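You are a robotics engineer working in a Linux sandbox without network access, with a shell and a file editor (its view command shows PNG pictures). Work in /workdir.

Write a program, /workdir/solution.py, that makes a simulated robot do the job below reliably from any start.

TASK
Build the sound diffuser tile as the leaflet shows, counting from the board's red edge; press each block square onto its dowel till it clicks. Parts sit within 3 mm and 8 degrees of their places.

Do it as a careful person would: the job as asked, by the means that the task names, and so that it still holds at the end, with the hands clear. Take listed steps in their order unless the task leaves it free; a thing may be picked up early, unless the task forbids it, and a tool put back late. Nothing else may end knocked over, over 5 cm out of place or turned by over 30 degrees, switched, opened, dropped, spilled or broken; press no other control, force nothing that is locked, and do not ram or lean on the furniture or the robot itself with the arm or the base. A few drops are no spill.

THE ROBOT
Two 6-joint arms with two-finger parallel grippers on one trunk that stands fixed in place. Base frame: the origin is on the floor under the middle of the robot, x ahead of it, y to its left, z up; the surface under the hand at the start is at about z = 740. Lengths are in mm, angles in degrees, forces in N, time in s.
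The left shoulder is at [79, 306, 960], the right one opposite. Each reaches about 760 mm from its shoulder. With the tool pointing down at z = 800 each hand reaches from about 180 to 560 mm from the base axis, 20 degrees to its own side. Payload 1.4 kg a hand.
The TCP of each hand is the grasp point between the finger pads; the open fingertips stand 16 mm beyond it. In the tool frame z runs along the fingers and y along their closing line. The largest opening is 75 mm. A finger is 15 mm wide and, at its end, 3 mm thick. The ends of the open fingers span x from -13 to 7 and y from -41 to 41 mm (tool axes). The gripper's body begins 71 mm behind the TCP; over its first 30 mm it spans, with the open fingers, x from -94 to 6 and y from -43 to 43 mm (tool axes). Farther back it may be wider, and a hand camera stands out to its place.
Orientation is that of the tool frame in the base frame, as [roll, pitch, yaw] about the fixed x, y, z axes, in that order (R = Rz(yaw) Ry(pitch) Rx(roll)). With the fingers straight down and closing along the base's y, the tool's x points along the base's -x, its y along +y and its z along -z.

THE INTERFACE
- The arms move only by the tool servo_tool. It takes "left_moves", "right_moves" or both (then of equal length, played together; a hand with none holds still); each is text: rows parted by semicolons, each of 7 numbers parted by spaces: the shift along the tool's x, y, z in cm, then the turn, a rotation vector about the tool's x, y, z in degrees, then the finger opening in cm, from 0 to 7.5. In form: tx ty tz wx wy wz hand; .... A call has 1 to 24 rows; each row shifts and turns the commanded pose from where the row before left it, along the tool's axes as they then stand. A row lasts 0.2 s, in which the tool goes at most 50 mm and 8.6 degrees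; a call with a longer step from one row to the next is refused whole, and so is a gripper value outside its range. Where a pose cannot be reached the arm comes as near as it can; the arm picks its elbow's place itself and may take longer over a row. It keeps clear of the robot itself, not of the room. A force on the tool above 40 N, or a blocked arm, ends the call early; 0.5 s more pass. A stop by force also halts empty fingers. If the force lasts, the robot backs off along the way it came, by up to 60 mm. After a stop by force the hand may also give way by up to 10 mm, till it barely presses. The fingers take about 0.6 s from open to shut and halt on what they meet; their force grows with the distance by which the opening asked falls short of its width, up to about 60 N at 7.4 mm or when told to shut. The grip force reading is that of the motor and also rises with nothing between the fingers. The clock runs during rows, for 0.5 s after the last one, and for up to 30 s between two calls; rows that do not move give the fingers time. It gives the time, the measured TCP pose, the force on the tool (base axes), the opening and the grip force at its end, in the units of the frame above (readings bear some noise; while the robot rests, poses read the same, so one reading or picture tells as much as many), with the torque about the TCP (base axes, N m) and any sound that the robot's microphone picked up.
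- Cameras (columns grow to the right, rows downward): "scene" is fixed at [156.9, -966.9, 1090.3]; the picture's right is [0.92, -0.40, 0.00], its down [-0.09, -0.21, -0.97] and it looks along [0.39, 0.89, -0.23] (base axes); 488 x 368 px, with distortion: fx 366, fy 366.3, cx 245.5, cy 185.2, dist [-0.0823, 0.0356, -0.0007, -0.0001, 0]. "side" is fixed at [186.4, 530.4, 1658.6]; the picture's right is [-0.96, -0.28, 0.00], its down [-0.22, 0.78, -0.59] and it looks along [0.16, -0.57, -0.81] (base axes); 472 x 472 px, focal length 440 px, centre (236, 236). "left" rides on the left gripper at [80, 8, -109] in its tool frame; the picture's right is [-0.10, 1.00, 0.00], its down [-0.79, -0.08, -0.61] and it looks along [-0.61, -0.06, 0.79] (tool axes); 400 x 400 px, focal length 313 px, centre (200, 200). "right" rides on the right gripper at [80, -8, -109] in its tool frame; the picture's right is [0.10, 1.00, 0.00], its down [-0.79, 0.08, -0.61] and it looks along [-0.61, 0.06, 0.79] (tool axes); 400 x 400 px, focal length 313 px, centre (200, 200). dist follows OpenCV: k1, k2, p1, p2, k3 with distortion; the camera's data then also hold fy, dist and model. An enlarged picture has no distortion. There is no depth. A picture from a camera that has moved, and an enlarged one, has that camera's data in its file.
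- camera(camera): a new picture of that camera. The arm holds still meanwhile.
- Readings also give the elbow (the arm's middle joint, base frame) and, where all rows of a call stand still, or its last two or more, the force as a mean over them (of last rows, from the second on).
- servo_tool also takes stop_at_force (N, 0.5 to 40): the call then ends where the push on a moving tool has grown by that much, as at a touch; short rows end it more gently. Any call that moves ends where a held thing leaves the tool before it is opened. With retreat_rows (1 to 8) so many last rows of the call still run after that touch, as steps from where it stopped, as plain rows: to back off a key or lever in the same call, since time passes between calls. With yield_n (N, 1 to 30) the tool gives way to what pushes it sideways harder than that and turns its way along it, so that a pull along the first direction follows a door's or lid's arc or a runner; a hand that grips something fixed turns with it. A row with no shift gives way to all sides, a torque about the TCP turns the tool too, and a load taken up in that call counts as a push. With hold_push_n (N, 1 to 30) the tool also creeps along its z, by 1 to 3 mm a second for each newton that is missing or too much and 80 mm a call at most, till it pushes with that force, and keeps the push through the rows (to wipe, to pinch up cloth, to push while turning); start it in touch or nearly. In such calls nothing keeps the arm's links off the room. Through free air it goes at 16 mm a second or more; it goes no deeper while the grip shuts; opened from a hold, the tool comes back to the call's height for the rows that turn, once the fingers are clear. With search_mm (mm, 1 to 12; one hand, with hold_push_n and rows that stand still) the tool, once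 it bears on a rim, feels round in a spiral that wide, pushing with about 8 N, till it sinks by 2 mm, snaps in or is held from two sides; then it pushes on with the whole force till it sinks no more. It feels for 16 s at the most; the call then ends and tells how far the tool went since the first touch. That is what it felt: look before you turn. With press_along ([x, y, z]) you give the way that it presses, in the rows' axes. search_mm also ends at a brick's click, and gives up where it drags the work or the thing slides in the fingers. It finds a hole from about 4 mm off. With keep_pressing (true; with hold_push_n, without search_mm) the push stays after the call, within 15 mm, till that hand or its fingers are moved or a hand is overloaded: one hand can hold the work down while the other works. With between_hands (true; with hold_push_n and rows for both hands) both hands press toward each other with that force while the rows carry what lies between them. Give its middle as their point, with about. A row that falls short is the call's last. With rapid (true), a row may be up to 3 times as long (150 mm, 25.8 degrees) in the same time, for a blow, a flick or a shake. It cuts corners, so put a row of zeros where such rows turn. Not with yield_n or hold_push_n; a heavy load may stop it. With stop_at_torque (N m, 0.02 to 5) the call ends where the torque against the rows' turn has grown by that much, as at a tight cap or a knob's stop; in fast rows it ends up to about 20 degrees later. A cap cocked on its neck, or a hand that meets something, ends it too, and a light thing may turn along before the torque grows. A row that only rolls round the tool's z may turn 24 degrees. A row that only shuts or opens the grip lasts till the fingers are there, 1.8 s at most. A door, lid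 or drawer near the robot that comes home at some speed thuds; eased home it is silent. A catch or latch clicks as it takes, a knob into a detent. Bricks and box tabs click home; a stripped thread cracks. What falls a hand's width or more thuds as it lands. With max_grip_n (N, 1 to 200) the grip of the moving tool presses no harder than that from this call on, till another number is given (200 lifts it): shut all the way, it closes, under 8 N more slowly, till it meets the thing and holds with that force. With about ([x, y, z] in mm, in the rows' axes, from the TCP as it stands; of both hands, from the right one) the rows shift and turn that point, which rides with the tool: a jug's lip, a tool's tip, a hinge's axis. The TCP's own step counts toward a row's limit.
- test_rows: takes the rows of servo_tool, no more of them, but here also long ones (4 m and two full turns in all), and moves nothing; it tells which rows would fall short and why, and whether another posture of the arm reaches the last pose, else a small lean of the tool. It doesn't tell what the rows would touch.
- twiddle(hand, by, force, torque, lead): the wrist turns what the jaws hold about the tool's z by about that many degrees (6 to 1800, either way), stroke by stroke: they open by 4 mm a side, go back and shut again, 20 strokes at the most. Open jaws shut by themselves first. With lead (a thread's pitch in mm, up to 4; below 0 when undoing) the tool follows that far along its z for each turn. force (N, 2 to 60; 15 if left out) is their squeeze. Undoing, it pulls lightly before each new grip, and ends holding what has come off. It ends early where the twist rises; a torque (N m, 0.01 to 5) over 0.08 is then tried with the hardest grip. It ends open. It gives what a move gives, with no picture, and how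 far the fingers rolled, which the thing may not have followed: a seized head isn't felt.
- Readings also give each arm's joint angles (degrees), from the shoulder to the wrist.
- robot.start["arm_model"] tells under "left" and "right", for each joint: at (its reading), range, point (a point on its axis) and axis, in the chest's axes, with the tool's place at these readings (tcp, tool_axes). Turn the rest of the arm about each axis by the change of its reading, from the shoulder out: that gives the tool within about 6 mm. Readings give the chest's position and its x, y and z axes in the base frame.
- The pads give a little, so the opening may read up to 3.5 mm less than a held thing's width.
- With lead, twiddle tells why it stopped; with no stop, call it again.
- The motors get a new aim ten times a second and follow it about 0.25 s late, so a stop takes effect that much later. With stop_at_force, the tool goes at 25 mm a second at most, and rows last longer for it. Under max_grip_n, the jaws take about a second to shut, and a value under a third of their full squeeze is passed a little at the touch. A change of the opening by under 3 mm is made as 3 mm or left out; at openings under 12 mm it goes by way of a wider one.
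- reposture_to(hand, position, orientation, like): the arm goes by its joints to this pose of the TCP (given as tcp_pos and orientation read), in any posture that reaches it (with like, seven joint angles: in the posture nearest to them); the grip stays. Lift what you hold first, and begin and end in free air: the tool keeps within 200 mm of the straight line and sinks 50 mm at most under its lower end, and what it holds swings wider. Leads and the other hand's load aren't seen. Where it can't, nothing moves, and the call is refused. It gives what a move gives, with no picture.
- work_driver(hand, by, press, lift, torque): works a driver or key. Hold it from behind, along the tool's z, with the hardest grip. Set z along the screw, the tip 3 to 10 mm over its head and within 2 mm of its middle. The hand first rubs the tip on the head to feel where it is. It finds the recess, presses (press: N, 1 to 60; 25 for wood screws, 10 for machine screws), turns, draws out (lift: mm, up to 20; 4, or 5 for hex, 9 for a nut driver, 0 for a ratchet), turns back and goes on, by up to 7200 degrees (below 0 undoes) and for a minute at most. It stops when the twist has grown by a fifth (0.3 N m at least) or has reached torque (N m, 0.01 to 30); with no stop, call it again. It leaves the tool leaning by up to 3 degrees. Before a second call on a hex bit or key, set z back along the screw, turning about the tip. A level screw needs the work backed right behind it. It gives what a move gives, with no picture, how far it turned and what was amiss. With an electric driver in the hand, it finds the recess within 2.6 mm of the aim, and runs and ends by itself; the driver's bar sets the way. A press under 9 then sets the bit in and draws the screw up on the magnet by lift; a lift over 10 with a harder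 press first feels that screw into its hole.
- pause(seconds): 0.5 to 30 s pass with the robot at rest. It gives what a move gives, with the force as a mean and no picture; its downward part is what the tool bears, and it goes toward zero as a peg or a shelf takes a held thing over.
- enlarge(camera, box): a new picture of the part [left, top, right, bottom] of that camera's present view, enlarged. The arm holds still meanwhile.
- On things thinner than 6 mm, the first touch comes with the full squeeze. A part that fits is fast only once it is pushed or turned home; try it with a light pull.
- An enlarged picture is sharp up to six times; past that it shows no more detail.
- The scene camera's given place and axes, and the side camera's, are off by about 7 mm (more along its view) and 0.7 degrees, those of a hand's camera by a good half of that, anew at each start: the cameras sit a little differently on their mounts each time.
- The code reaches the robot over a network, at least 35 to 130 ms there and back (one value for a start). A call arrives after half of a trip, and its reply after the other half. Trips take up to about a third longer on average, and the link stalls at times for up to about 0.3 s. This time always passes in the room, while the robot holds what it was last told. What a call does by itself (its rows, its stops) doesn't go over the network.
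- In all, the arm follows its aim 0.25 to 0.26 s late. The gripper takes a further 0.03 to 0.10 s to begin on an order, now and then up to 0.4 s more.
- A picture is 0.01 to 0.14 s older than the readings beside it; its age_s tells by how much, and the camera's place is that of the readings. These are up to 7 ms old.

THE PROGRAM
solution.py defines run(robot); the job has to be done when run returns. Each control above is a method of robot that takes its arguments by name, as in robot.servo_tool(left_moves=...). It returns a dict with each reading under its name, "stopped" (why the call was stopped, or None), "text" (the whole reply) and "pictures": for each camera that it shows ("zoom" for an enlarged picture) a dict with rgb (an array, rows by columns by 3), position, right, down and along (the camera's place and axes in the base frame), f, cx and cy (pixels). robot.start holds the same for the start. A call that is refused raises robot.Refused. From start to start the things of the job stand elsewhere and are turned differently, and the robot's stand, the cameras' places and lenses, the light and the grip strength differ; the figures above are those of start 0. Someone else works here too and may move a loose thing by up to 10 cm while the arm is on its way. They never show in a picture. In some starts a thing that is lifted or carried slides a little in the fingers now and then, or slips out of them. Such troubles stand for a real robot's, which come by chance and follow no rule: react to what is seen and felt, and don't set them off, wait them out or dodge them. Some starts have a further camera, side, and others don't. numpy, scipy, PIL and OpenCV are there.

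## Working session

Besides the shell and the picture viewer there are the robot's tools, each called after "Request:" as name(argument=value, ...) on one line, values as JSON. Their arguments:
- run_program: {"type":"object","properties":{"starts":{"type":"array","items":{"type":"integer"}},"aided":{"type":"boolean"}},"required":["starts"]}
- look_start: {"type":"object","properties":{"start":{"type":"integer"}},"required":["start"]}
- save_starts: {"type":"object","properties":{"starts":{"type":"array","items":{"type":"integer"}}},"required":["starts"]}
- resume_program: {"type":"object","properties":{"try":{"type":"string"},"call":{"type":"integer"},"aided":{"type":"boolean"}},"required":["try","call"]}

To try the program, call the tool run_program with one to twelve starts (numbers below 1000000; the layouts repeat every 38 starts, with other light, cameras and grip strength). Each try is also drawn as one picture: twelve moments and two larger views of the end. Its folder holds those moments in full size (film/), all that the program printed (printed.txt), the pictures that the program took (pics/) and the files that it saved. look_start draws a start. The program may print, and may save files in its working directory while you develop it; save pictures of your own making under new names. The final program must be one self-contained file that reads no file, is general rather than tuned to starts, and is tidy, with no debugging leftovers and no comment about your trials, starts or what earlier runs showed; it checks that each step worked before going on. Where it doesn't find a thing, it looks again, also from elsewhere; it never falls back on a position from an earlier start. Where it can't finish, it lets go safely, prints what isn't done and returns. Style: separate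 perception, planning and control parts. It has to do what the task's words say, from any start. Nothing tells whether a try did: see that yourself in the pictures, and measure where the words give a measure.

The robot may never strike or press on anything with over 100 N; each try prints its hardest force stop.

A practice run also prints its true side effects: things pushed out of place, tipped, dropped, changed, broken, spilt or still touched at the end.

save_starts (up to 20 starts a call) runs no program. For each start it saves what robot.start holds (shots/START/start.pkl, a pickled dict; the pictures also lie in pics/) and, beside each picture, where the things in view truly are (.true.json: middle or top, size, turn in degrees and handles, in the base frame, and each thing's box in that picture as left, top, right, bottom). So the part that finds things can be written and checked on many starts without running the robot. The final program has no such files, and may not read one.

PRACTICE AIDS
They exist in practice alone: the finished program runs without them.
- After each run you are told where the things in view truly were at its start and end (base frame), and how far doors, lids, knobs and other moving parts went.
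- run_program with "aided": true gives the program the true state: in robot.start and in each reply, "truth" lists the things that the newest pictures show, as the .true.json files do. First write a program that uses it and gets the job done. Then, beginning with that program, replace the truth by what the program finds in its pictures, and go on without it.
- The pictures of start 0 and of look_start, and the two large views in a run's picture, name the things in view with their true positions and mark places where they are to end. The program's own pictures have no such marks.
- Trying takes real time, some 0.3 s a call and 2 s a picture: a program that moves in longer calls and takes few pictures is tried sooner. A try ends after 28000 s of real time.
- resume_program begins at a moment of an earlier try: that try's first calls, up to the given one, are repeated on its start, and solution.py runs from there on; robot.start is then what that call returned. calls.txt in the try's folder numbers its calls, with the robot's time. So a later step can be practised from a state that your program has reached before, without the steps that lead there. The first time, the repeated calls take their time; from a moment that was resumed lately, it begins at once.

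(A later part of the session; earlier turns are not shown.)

```bash
cd /workdir && wc -l src/*.py && cat src/0_base.py
```

```text
  244 src/0_base.py
  580 src/1_view.py
  210 src/2_find.py
  405 src/3_planning.py
  132 src/4_control.py
  375 src/5_job.py
   70 src/9_dev.py
 2016 total
"""Build the sound diffuser tile: read the leaflet, then press every block onto its dowel.

The parts, in order: geometry, robot model, perception, planning, control, the job.
Lengths are in mm, angles in radians unless a name or a comment says degrees.
"""
import functools
import itertools
from collections import Counter, namedtuple

import cv2
import numpy as np
from scipy.spatial.transform import Rotation

TABLE_Z = 740.0
BLOCK_WIDTH = 38.0
BLOCK_HEIGHTS = {"beige": 30.0, "orange": 55.0, "purple": 80.0, "grey": 105.0}  # leaflet's order
BOARD_SIZE = (200.0, 200.0, 20.0)  # the red edge lies at the board's +y
RED_WIDTH = 13.4
PITCH = 40.0
DOWEL_RADIUS, DOWEL_HEIGHT = 4.0, 12.0
CELLS = list(itertools.product(range(4), range(4)))  # (row from the red edge, column)
LEAFLET_SIZE = (420.0, 297.0, 4.0)
LEAFLET_LEAN = np.radians(30.0)
PLAN_MIDDLE, PLAN_SCALE = (127.5, -85.5), 0.52  # the leaflet's view "from above"


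# ======================================================================================
# Geometry
# ======================================================================================

def rot_x(angle):
    c, s = np.cos(angle), np.sin(angle)
    return np.array([[1.0, 0, 0], [0, c, -s], [0, s, c]])


def rot_y(angle):
    c, s = np.cos(angle), np.sin(angle)
    return np.array([[c, 0, s], [0, 1.0, 0], [-s, 0, c]])


def rot_z(angle):
    c, s = np.cos(angle), np.sin(angle)
    return np.array([[c, -s, 0], [s, c, 0], [0, 0, 1.0]])


def make_pose(position=(0, 0, 0), rotation=None):
    pose = np.eye(4)
    pose[:3, 3] = position
    if rotation is not None:
        pose[:3, :3] = rotation
    return pose


def inverse(pose):
    back = pose[:3, :3].T
    return make_pose(-back @ pose[:3, 3], back)


def from_step(step):
    """The pose given by a shift and a rotation vector."""
    return make_pose(step[:3], cv2.Rodrigues(np.array(step[3:6], float))[0])


def to_step(pose):
    return np.r_[pose[:3, 3], Rotation.from_matrix(pose[:3, :3]).as_rotvec()]


def shifted(pose, shift):
    return make_pose(pose[:3, 3] + shift, pose[:3, :3])


def raised(pose, height):
    return shifted(pose, (0, 0, height))


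def transform(pose, points):
    return np.asarray(points, float) @ pose[:3, :3].T + pose[:3, 3]


def adjoint(pose):
    """Carries a small motion given in the pose's own axes over to the base frame."""
    result = np.zeros((6, 6))
    result[:3, :3] = result[3:, 3:] = pose[:3, :3]
    result[:3, 3:] = np.cross(pose[:3, 3], pose[:3, :3].T).T
    return result


def unit(vectors):
    return vectors / np.maximum(np.linalg.norm(vectors, axis=-1, keepdims=True), 1e-9)


def spread(mm, degrees):
    """Standard deviations of a pose, each given as one number or per axis."""
    return np.r_[np.broadcast_to(mm, 3), np.radians(np.broadcast_to(degrees, 3))]


def box_corners(size):
    return np.array(list(itertools.product((-0.5, 0.5), repeat=3))) * size


def cell_point(cell, height=0.0):
    """The middle of a cell, so high over the board's top, in the board's axes."""
    row, column = cell
    return np.array([(column - 1.5) * PITCH, (1.5 - row) * PITCH, BOARD_SIZE[2] / 2 + height])


# ======================================================================================
# Robot model
# ======================================================================================

SIDES = {"left": 1.0, "right": -1.0}
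TOOL_DOWN = np.diag([-1.0, 1.0, -1.0])
# Joint angles count from the posture with the upper arm upright and the tool straight down.
JOINT_LOW = np.radians([-148, -88, -88, -178, -88, -118])
JOINT_HIGH = np.radians([148, 118, 85, -2, 88, 118])
JOINT_STIFFNESS = np.array([80.0, 80.0, 80.0, 10.0, 10.0, 10.0]) * 1000  # N mm per radian
UPPER_ARM, FOREARM, WRIST_DROP = 264.0, (245.0, 0.0, 60.0), 74.0
WRIST_IN_TOOL = np.array([-44.0, 0.0, -166.3])
LEAST_BEND = np.radians(13.0)
FULL_OPENING = 75.0
FINGER_FRONT = 6.5
# A finger's cross sections in the tool frame: z, rear x, inner and outer y beyond the pad.
FINGER_SECTIONS = np.array([(16.0, -6.5, 0.0, 2.5), (-10.5, -28.0, 0.7, 7.3),
                            (-36.0, -54.0, 2.4, 17.9), (-52.0, -94.0, 4.0, 24.5),
                            (-72.0, -94.0, 4.0, 24.5)])


def finger_corners(sign, opening, section):
    z, rear, inner, outer = section
    return np.array([(x, sign * (opening / 2 + y), z) for x, y in
                     ((FINGER_FRONT, inner), (FINGER_FRONT, outer), (rear, outer), (rear, inner))])


def tool_rotation(yaw, tilt):
    """Fingers leaning by tilt toward the direction yaw; the closing line stays level."""
    return rot_z(yaw) @ rot_y(-tilt) @ TOOL_DOWN


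def read_tool_pose(reply, side):
    rotation = Rotation.from_euler("xyz", reply[side + "_orientation"], degrees=True)
    return make_pose(reply[side + "_tcp_pos"], rotation.as_matrix())


def read_camera_pose(picture):
    u, _, v = np.linalg.svd(np.array([picture["right"], picture["down"], picture["along"]]).T)
    return make_pose(picture["position"], u @ v)


class ArmModel:
    """An arm's kinematics, and the errors between its readings and where it truly is.

    The errors are joint offsets, the place of the arm's foot, the camera's seat on the
    tool and the play of the joints, six numbers each. The scene's filter estimates them.
    """
    OFFSETS, FOOT, SEAT, PLAY = (slice(i, i + 6) for i in range(0, 24, 6))
    PRIOR = np.r_[np.radians([0.7, 0.8, 0.8, 3, 3, 3]), spread([12, 6, 4], 0.7), spread(4.5, 0.35),
                  np.radians([0.06, 0.08, 0.1, 0.17, 0.17, 0.13])]

    def __init__(self, side, start):
        self.side, self.sign = side, SIDES[side]
        self.foot = make_pose((60.0, 300.0 * self.sign, round(start["chest position"][2])))
        self.mount = (inverse(read_tool_pose(start, side))
                      @ read_camera_pose(start["pictures"][side]))
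        self.errors = np.zeros(24)
        self.neutral = None

    def links(self, joints):
        """The frames of the six joints and of the tool."""
        steps = (((0, 0, 0), rot_z(joints[0])), ((20, 0, 0), rot_y(joints[1])),
                 ((0, 0, UPPER_ARM), rot_y(joints[2])), (FOREARM, rot_y(joints[3])),
                 ((0, 0, -WRIST_DROP), rot_x(joints[4])), ((0, 0, 0), rot_z(joints[5])),
                 (WRIST_IN_TOOL, TOOL_DOWN))
        frames = [self.foot]
        for position, rotation in steps:
            frames.append(frames[-1] @ make_pose(position, rotation))
        return frames[1:]

    def solve(self, pose):
        """The joint angles at which the readings give this pose, or the nearest ones."""
        wrist = transform(pose, WRIST_IN_TOOL) - self.foot[:3, 3]
        swing = np.arctan2(wrist[1], wrist[0])
        m = rot_z(-swing) @ pose[:3, :3] @ TOOL_DOWN
        pitch = np.arctan2(m[0, 2], m[2, 2])
        out = np.hypot(wrist[0], wrist[1]) - 20 + WRIST_DROP * np.sin(pitch)
        up = wrist[2] + WRIST_DROP * np.cos(pitch)
        fore = np.hypot(FOREARM[0], FOREARM[2])
        cosine = (out ** 2 + up ** 2 - UPPER_ARM ** 2 - fore ** 2) / (2 * UPPER_ARM * fore)
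        bend = np.arccos(min(1.0, max(-1.0, cosine)))
        shoulder = np.arctan2(out, up) - np.arctan2(fore * np.sin(bend),
                                                    UPPER_ARM + fore * np.cos(bend))
        elbow = bend - np.arctan2(FOREARM[0], FOREARM[2])
        return np.array([swing, shoulder, elbow, pitch - shoulder - elbow,
                         np.arcsin(min(1.0, max(-1.0, -m[1, 2]))), np.arctan2(m[1, 0], m[1, 1])])

    @staticmethod
    def reserve(joints):
        """How far the posture is from the joints' ends and from full stretch, in degrees."""
        stretch = joints[2] + np.arctan2(FOREARM[0], FOREARM[2]) - LEAST_BEND
        return np.degrees(min(np.min(joints - JOINT_LOW), np.min(JOINT_HIGH - joints), stretch))

    def reaches(self, true_pose, reserve):
        return self.reserve(self.joints_for(true_pose)) >= reserve

    def _foot_error(self):
        error = from_step(self.errors[self.FOOT])
        error[:3, 3] += self.foot[:3, 3] - error[:3, :3] @ self.foot[:3, 3]
        return error

    def true_links(self, joints):
        error = self._foot_error()
        return [error @ frame for frame in
                self.links(joints + self.errors[self.OFFSETS] + self.errors[self.PLAY])]

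    def true_tool(self, joints):
        return self.true_links(joints)[-1]

    def true_mount(self):
        return from_step(self.errors[self.SEAT]) @ self.mount

    def joints_for(self, true_pose):
        """The joint readings at which the tool truly has this pose."""
        joints = self.solve(inverse(self._foot_error()) @ true_pose)
        return joints - self.errors[self.OFFSETS] - self.errors[self.PLAY]

    def joint_motions(self, joints):
        """Columns: the motion of the tool, in the base frame, per radian of each joint."""
        frames = self.true_links(joints)
        axes = np.array([frame[:3, axis] for frame, axis in zip(frames, (2, 1, 1, 1, 0, 2))])
        return np.c_[np.cross([frame[:3, 3] for frame in frames[:6]], axes), axes].T

    def error_motions(self, joints):
        """How the tool and the camera move with each of the errors."""
        by_joint = self.joint_motions(joints)
        tool = np.c_[by_joint, adjoint(self.foot), np.zeros((6, 6)), by_joint]
        camera = tool.copy()
        camera[:, self.SEAT] = adjoint(self.true_tool(joints))
        return tool, camera

    def lead(self, joints, point, force):
        """How far the soft joints' aims must lead for the tool to exert a force at a point."""
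        wrench = np.r_[force, np.cross(point, force)]
        return wrench @ self.joint_motions(joints) / JOINT_STIFFNESS
```

```bash
cd /workdir && cat src/4_control.py src/5_job.py
```

```text
# ======================================================================================
# Control
# ======================================================================================

MOST_ROWS = 24
DITHER = np.radians([0.6, -0.8, 0.8, 1.5, 1.5, 1.5])  # a little over the joints' dead bands
FLEX = 0.17  # mm per newton that the arm bends unread


class Setback(Exception):
    """A step went wrong; the job looks again and goes on from what it finds."""


def dithered(postures, shares):
    """The postures with a shake laid over them, which keeps friction from holding joints back."""
    return [joints + (-1) ** index * share * DITHER
            for index, (joints, share) in enumerate(zip(postures, shares))]


class Hand:
    """Moves one arm along postures, and keeps its readings."""

    def __init__(self, robot, arm):
        self.robot, self.arm, self.side = robot, arm, arm.side
        self.reply = robot.start
        self.aim, self.opening = self.joints, FULL_OPENING

    @property
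    def joints(self):
        return self.arm.solve(read_tool_pose(self.reply, self.side))

    @property
    def tool(self):
        return self.arm.true_tool(self.joints)

    @property
    def width(self):
        return self.reply[self.side + "_grip_width"]

    @property
    def holding(self):
        return self.opening == 0 and self.width > 20

    @property
    def clicked(self):
        heard = [line for line in self.reply["text"].splitlines() if line.startswith("heard")]
        return any("snap" in line or "click" in line for line in heard)

    def picture(self):
        picture = self.robot.camera(camera=self.side)["pictures"][self.side]
        return View(self.arm, picture, self.width)

    def anchor(self):
        """Make the present pose the commanded one, from which rows count. In free air only."""
        self.aim = self.joints
        try:
            self.reply = self.robot.reposture_to(
                hand=self.side, position=list(self.reply[self.side + "_tcp_pos"]),
                orientation=list(self.reply[self.side + "_orientation"]))
        except self.robot.Refused:
            self.reply = self.robot.pause(seconds=0.5)

    def play(self, postures, opening=None, may_stop=False, **options):
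        """Pass through the postures, one to a row."""
        self.opening = self.opening if opening is None else opening
        for first in range(0, len(postures), MOST_ROWS):
            part = [self.aim, *postures[first:first + MOST_ROWS]]
            poses = [self.arm.links(joints)[-1] for joints in part]
            steps = [to_step(inverse(a) @ b) for a, b in zip(poses, poses[1:])]
            rows = [(*step[:3] / 10, *np.degrees(step[3:]), self.opening / 10) for step in steps]
            text = ";".join(" ".join(f"{value:.5f}" for value in row) for row in rows)
            self.reply = self.robot.servo_tool(**{self.side + "_moves": text}, **options)
            self.aim = self.joints if "now the measured" in self.reply["text"] else part[-1]
            if self.reply["stopped"] and may_stop:
                return
            if self.reply["stopped"]:
                raise Setback(f"the {self.side} arm was {self.reply['stopped']}")

    def paced(self, way, pace):
        """The way from the present aim, cut into rows of at most pace mm."""
        postures, last = [], self.aim
        for goal in way:
            poses = [self.arm.links(joints)[-1] for joints in np.linspace(last, goal, 7)]
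            steps = np.array([to_step(inverse(a) @ b) for a, b in zip(poses, poses[1:])])
            count = 6 * max(np.linalg.norm(steps[:, :3], axis=1).max() / pace,
                            np.linalg.norm(steps[:, 3:], axis=1).max() / np.radians(7.5))
            postures += list(np.linspace(last, goal, int(np.ceil(count - 1e-6)) + 1)[1:])
            last = goal
        return postures

    def travel(self, way, opening=None):
        """Follow a way of postures and come to rest at its end."""
        postures = [self.aim, self.aim] + self.paced(way, 38.0)
        easing = [0.3 * postures[-2] + 0.7 * postures[-1]]
        self.play(postures[2:-1] + easing + [way[-1]] * 2, opening)

    def line(self, start, goal, pace):
        """Postures, after the start, that take the tool straight to the goal pose."""
        shift = start[:3, 3] - goal[:3, 3]
        count = int(np.linalg.norm(shift) / pace) + 1
        return [self.arm.joints_for(shifted(goal, shift * (1 - index / count)))
                for index in range(1, count + 1)]

    def slide(self, goal, pace=15.0, shake=0.0):
        """Move the tool in a straight line."""
        postures = self.paced(self.line(self.arm.true_tool(self.aim), goal, pace), 2 * pace)
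        if shake:
            shares = [shake] * len(postures) + [0.6 * shake, 0.3 * shake, 0.0]
            postures = dithered(postures + [self.arm.joints_for(goal)] * 3, shares)
        self.play(postures)

    def settle(self, goal, point, tolerance):
        """Bring a point of the tool frame to rest over its place at the goal pose."""
        correction = np.zeros(3)
        for attempt in range(6):
            miss = transform(self.tool, point) - transform(goal, point)
            if np.hypot(*miss[:2]) < tolerance * (1 + attempt / 8) and abs(miss[2]) < 2.0:
                break
            correction -= (0.4 if attempt else 0.25) * miss
            joints = self.arm.joints_for(shifted(goal, correction))
            self.play(dithered([joints] * 6, (1.0, 0.85, 0.65, 0.45, 0.2, 0.0)))
        log("   settle", attempt, miss)  # DEV

    def pushing(self, pose, force):
        """The aim at which the tool, stopped at this pose, pushes down with that force."""
        joints = self.arm.joints_for(raised(pose, -FLEX * force))
        return joints + self.arm.lead(joints, transform(pose, GRIP_POINT), force * DOWN)

    def set_fingers(self, opening):
        self.play([self.aim] * 2, opening)


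class Rig:
    """Takes either hand to postures and viewpoints; only one is over the table at a time."""

    def __init__(self, robot, scene):
        self.scene, self.planner = scene, Planner(scene)
        self.hands = {arm: Hand(robot, arm) for arm in scene.arms.values()}

    @staticmethod
    def rest_posture(arm):
        return arm.solve(make_pose((200, 490 * arm.sign, 1000), tool_rotation(0.7 * arm.sign, 0.0)))

    def move(self, arm, joints, opening=None):
        hand = self.hands[arm]
        way = self.planner.route(arm, hand.aim, joints, max(hand.opening, opening or 0))
        if way is None:
            raise Setback(f"no free way for the {arm.side} arm")
        hand.travel(way, opening)

    def park(self, arm):
        if np.max(abs(self.hands[arm].aim - self.rest_posture(arm))) > 0.05:
            self.move(arm, self.rest_posture(arm))

    def go(self, arm, joints, opening=None):
        for other in self.hands:
            if other is not arm:
                self.park(other)
        self.move(arm, joints, opening)

    def rise(self, arm):
        hand = self.hands[arm]
        tool = arm.true_tool(hand.aim)
        hand.slide(raised(tool, self.planner.free_height(arm, tool, hand.opening)))

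    def go_above(self, arm, tool, opening=None):
        height = self.planner.free_height(arm, tool, opening or self.hands[arm].opening)
        self.go(arm, arm.joints_for(raised(tool, height)), opening)

    def nearest_arm(self, point):
        return min(self.hands, key=lambda arm: np.hypot(*(point[:2] - arm.foot[:2, 3])))

    def look(self, arm, target, distance, turn=0.0, tilt=5.0, opening=None):
        """A view of the target, or None. Turn and tilt are wishes, in degrees; the turn counts
        from the way that leads from the arm's foot to the target."""
        yaw = bearing(arm, target) + np.radians(turn)
        joints = self.planner.viewpoint(arm, target, distance, yaw, np.radians(tilt),
                                        opening or self.hands[arm].opening)
        if joints is None:
            return None
        self.go(arm, joints, opening)
        return self.hands[arm].picture()


# ======================================================================================
# The job
# ======================================================================================

class Unfinished(Exception):
    """The job can't be taken any further."""


class Surveyor:
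    """Looks round till the board, the leaflet and the blocks are known."""

    def __init__(self, rig):
        self.rig, self.scene = rig, rig.scene

    def survey(self):
        views = []
        for arm in self.rig.hands:
            views += self.calibrate(arm)
        self.read_leaflet(views)
        for arm in reversed(self.rig.hands):
            views += self.sweep(arm, 0.0)
        find_blocks(self.scene, views, Counter(self.scene.plan.values()))
        for view in views:
            self.scene.observe(view)
            dump("survey", self.scene, view)  # DEV

    def locate_board(self, arm):
        """A first view in which the arm's camera is matched to the board."""
        scene = self.scene
        for x, y in ((430, -30), (380, 60), (380, -140), (500, 0), (450, -200), (450, 160)):
            middle = scene.board.local[:2, 3] + (x - 430, y + 30) if scene.board else (x, y)
            view = self.rig.look(arm, np.r_[middle, TABLE_Z], 440, 15 * arm.sign, 5, FULL_OPENING)
            seen = find_board([view]) if view else None
            if seen is None:
                continue
            fresh = scene.board is None
            if fresh:
                scene.board = Board(seen)
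                scene.add(scene.board)
                scene.doubt_slide(scene.board, 40.0, 8.0)
            if match_board(scene, view):
                return view
            dump("noboard", self.scene, view)  # DEV
            if fresh:
                scene.remove(scene.board)
                scene.board = None
        raise Unfinished("the board wasn't found")

    def calibrate(self, arm):
        """Learn the arm's errors from views of the board in differing postures."""
        views = [self.locate_board(arm)]
        for distance, turn, tilt in ((350, 40, 10), (280, 65, 0), (300, -15, 0), (300, 25, 25),
                                     (380, 0, 10), (330, 50, 15), (260, 20, 5)):
            view = self.rig.look(arm, self.scene.board.local[:3, 3], distance, turn * arm.sign, tilt)
            if view and match_board(self.scene, view):
                views.append(view)
            if len(views) == 5:
                return views
        raise Unfinished(f"the {arm.side} camera's pictures don't match the board")

    def read_leaflet(self, views):
        scene, looks = self.scene, []
        for aside in (-120, -40, -200, 60, 160):
            target = scene.board.local[:3, 3] + (170, aside, 40)
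            arm = self.rig.nearest_arm(target)
            view = self.rig.look(arm, target, 330, -np.degrees(bearing(arm, target)), 30)
            if view is None:
                continue
            scene.observe(view)
            looks.append(view)
            pose = find_leaflet(looks, scene.board)
            dowels = find_dowels(scene, views + looks)
            if pose is None or dowels is None:
                continue
            scene.leaflet, scene.board.dowels = Leaflet(pose), dowels
            scene.add(scene.leaflet)
            scene.doubt_slide(scene.leaflet, 10.0, 5.0)
            scene.doubt(scene.leaflet, spread(3.0, 0.3))
            for other in [view] + views:
                scene.fit(other)
            scene.plan = read_plan(scene, looks)
            log("plan", scene.plan and "".join(scene.plan.get(c, "-")[0] for c in CELLS), scene.leaflet.local[:3, 3])  # DEV
            if scene.plan:
                views += looks
                return
            scene.remove(scene.leaflet)
            scene.leaflet = None
        raise Unfinished("the leaflet couldn't be read")

    def sweep(self, arm, turn):
        """Views that cover the arm's side of the table round the board."""
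        views = []
        for ahead, aside in ((200, 280), (40, 240), (-120, 250), (-150, 60)):
            target = self.scene.board.local[:3, 3] + (ahead, aside * arm.sign, 20)
            view = self.rig.look(arm, target, 370, turn, 0, FULL_OPENING)
            if view:
                self.scene.observe(view, fingers=True)
                views.append(view)
        return views

    def find_missing(self, hints):
        """Look for the blocks whose places are unknown: round the hints, then everywhere."""
        scene, views = self.scene, []
        wanted = Counter(scene.plan.values())
        for turn, hint in itertools.product((0, 45, -45), hints):
            view = self.rig.look(self.rig.nearest_arm(hint), hint, 380, turn, 0, FULL_OPENING)
            if view:
                scene.observe(view)
                dump("seek", self.scene, view)  # DEV
                views.append(view)
            if len(views) > 1:
                find_blocks(scene, views, wanted)
            if scene.complete:
                return
        for turn, arm in itertools.product((30, -30), self.rig.hands):
            views = views[-8:] + self.sweep(arm, turn)
            find_blocks(scene, views, wanted)
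            if scene.complete:
                return


class Builder:
    """Carries the blocks to the board and presses them home."""

    def __init__(self, rig):
        self.rig, self.scene, self.planner = rig, rig.scene, rig.planner
        self.surveyor = Surveyor(rig)
        self.hints = []  # where blocks were last known to be that have gone missing
        self.sequencer = self.transfer = None
        self.failures = 0  # of the present transfer

    def open_cells(self):
        filled = {block.cell for block in self.scene.blocks}
        return [cell for cell in self.scene.plan if cell not in filled]

    def build(self):
        self.surveyor.survey()
        self.sequencer = Sequencer(self.scene, self.planner)
        for _ in range(120):
            if not self.open_cells():
                return
            try:
                self.take_step()
            except Setback as setback:
                print(f"Trying again: {setback}.")
                log("SETBACK", clock(), REC.n, setback)  # DEV
                self.recover()
        raise Unfinished("too many steps went wrong")

    def take_step(self):
        """Deliver the block that is held, or else pick up the next one."""
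        if not self.scene.complete:
            self.surveyor.find_missing(self.hints)
            self.hints = []
        held = [block for block in self.scene.blocks if block not in self.scene.resting]
        if held:
            self.deliver(held[0])
            return
        cells = self.open_cells()
        kind = min((self.scene.plan[cell] for cell in cells), key=BLOCK_HEIGHTS.get)
        self.transfer = transfer = self.sequencer.next_transfer(
            kind, [cell for cell in cells if self.scene.plan[cell] == kind])
        if transfer is None:
            dump("stuck", self.scene, self.rig.hands[self.scene.arms["left"]].picture())  # DEV
            raise Unfinished(f"no {kind} block can be brought to the board")
        log("TRANSFER", clock(), REC.n, transfer.block, transfer.block.local[:2, 3], transfer.take.arm.side, np.degrees(heading(transfer.take.tool)), transfer.cell or transfer.target[:2, 3], np.degrees(heading(transfer.put.tool)))  # DEV
        self.failures = 0
        self.pick(transfer.block, transfer.take)

    def inspect(self, arm, target, distance, tool):
        """Look at the target with the tool headed as given, and update the scene."""
        yaw, tilt = np.degrees(heading(tool))
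        view = self.rig.look(arm, target, distance, yaw - np.degrees(bearing(arm, target)), tilt,
                             None if self.scene.load(arm) else FULL_OPENING)
        if view is None:
            raise Setback("no viewpoint is free")
        dump("before", self.scene, view)  # DEV
        sightings = self.scene.observe(view)
        dump("after", self.scene, view, sightings)  # DEV
        gone = [block for block in self.scene.loose if sightings.get(block, UNSEEN).bad]
        for block in gone:
            self.forget(block, block.local[:3, 3])
        if gone:
            raise Setback(f"a {gone[0]} isn't where it was")
        return sightings

    def forget(self, block, place):
        self.hints.append(np.r_[place[:2], TABLE_Z + 20])
        self.scene.remove(block)

    def pick(self, block, grip):
        arm, hand = grip.arm, self.rig.hands[grip.arm]
        hold = inverse(block.local) @ grip.tool
        for distance in (210, 270):
            if self.inspect(arm, block.local[:3, 3], distance, grip.tool).get(block, UNSEEN).good:
                break
        else:
            self.forget(block, block.local[:3, 3])
            raise Setback(f"the {block} isn't seen clearly")
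        tool = block.local @ hold
        gaps = self.planner.room((block, "unknown")).gaps(placed_shape(tool, hand_shape(grip.opening)))
        if gaps.min() < LEAST_GAP - 1.5 or not arm.reaches(tool, -5.0):
            raise Setback(f"the {block} needs another grip")
        self.rig.go_above(arm, tool, grip.opening)
        hand.slide(tool, 12.0, 0.7)
        hand.settle(tool, GRIP_POINT, 2.0)
        hand.set_fingers(0.0)
        if not hand.holding:
            raise Setback(f"the fingers missed the {block}")
        self.scene.assign(block, arm, squared_in_fingers(inverse(hand.tool) @ block.local))
        self.scene.doubt(block, spread(1.0, 1.5))
        self.rig.rise(arm)

    def deliver(self, block):
        arm, board = block.carrier, self.scene.board
        planned = self.transfer if self.failures < 3 else self.sequencer.delivery(block, None)
        if planned is None or self.failures > 5:
            raise Unfinished(f"the held {block} can't be put down")
        target = transform(planned.target, (0, 0, -block.size[2] / 2))
        for distance in (230, 300, 360):
            sightings = self.inspect(arm, target, distance, planned.put.tool)
            if sightings.get(block, UNSEEN).good and (sightings.get(board, UNSEEN).good
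                                                      or not planned.cell):
                break
        else:
            raise Setback(f"the held {block} and its place aren't seen clearly")
        self.transfer = self.sequencer.delivery(block, planned)
        if self.transfer is None:
            raise Unfinished(f"there is no place for the held {block}")
        if self.transfer.cell:
            self.mount(block, self.transfer.cell, self.transfer.put)
        else:
            self.set_down(block, self.transfer.put)

    def mount(self, block, cell, grip):
        arm, hand, board = grip.arm, self.rig.hands[grip.arm], self.scene.board
        tool, seat = grip.tool, grip.tool @ block.local
        foot = transform(block.local, (0, 0, -block.size[2] / 2))
        self.rig.go_above(arm, tool)
        for shift in entry_shifts(self.scene, cell):
            hand.slide(shifted(tool, shift), 10.0, 0.7)
            hand.settle(shifted(tool, shift), foot, 1.8 if shift[:2].any() else 1.0)
        self.lower_onto_dowel(hand, tool, foot)
        self.press(hand, tool)
        hand.set_fingers(OPENING)
        self.scene.assign(block, board, inverse(board.local) @ seat)
        self.scene.doubt_slide(block, 0.3, 1.0)
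        block.cell = cell
        self.rig.rise(arm)

    @staticmethod
    def lower_onto_dowel(hand, tool, foot):
        def height():
            return transform(hand.tool, foot)[2] - transform(tool, foot)[2]

        postures = hand.line(hand.arm.true_tool(hand.aim), tool, 4.0) + [hand.pushing(tool, 3.0)] * 3
        hand.play(dithered(postures, [0.6] * (len(postures) - 2) + [0.3, 0.0]))
        log("   lowered", transform(hand.tool, foot) - transform(tool, foot))  # DEV
        for radius in (3.0, 6.0):
            if height() < DOWEL_HEIGHT / 2:
                return
            rest = raised(tool, height() - 3)
            hand.play([hand.pushing(shifted(rest, radius * rot_z(angle)[:, 0]), 4.0)
                       for angle in np.radians(np.arange(0, 720, 60))] + [hand.pushing(tool, 2.0)])
            log("   wiggled", transform(hand.tool, foot) - transform(tool, foot))  # DEV
        if height() > DOWEL_HEIGHT / 2:
            raise Setback("the block didn't go onto its dowel")

    @staticmethod
    def press(hand, tool):
        for force in (26.0, 31.0, 36.0):
            aim = hand.pushing(tool, force)
            before = hand.joints  # DEV
            hand.play(hand.paced([aim], 12.0) + [aim], may_stop=True)
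            log('   lead', np.degrees(aim - before), 'gave', np.degrees(hand.joints - before).round(2).tolist())  # DEV
            log("   pressed", force, hand.clicked, hand.reply[hand.side + "_contact_force"], hand.tool[:3, 3] - tool[:3, 3], np.degrees(to_step(inverse(tool) @ hand.tool)[3:]))  # DEV
            if hand.clicked:
                break
        clicked = hand.clicked
        hand.play(hand.paced([hand.arm.joints_for(tool)], 15.0))
        if not clicked:
            raise Setback("the block didn't click")

    def set_down(self, block, grip):
        arm, hand = grip.arm, self.rig.hands[grip.arm]
        tool = grip.tool
        self.rig.go_above(arm, tool)
        hand.slide(raised(tool, -2.0), 10.0, 0.5)
        hand.set_fingers(min(FULL_OPENING, hand.width + 17))
        self.scene.assign(block, None, resting_pose(hand.tool @ block.local, block.size))
        self.scene.doubt_slide(block, 1.5, 3.0)
        block.detours += 1
        self.rig.rise(arm)

    def recover(self):
        self.failures += 1
        if self.transfer:
            self.sequencer.setbacks.update((self.transfer.block, self.transfer.cell))
        for arm, hand in self.rig.hands.items():
            block = self.scene.load(arm)
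            if block and not hand.holding:
                self.forget(block, hand.tool[:3, 3])
            if hand.opening == 0 and not hand.holding:
                hand.set_fingers(OPENING)
            self.rig.rise(arm)


def run(robot):
    robot = Recorder(robot)  # DEV
    rig = Rig(robot, Scene(robot.start))
    builder = Builder(rig)
    for hand in rig.hands.values():
        hand.anchor()
    try:
        builder.build()
    except (Unfinished, Setback) as reason:
        print(f"Not finished: {reason}.")
        return
    for arm in rig.hands:
        rig.park(arm)
    print("The tile is built.")
```

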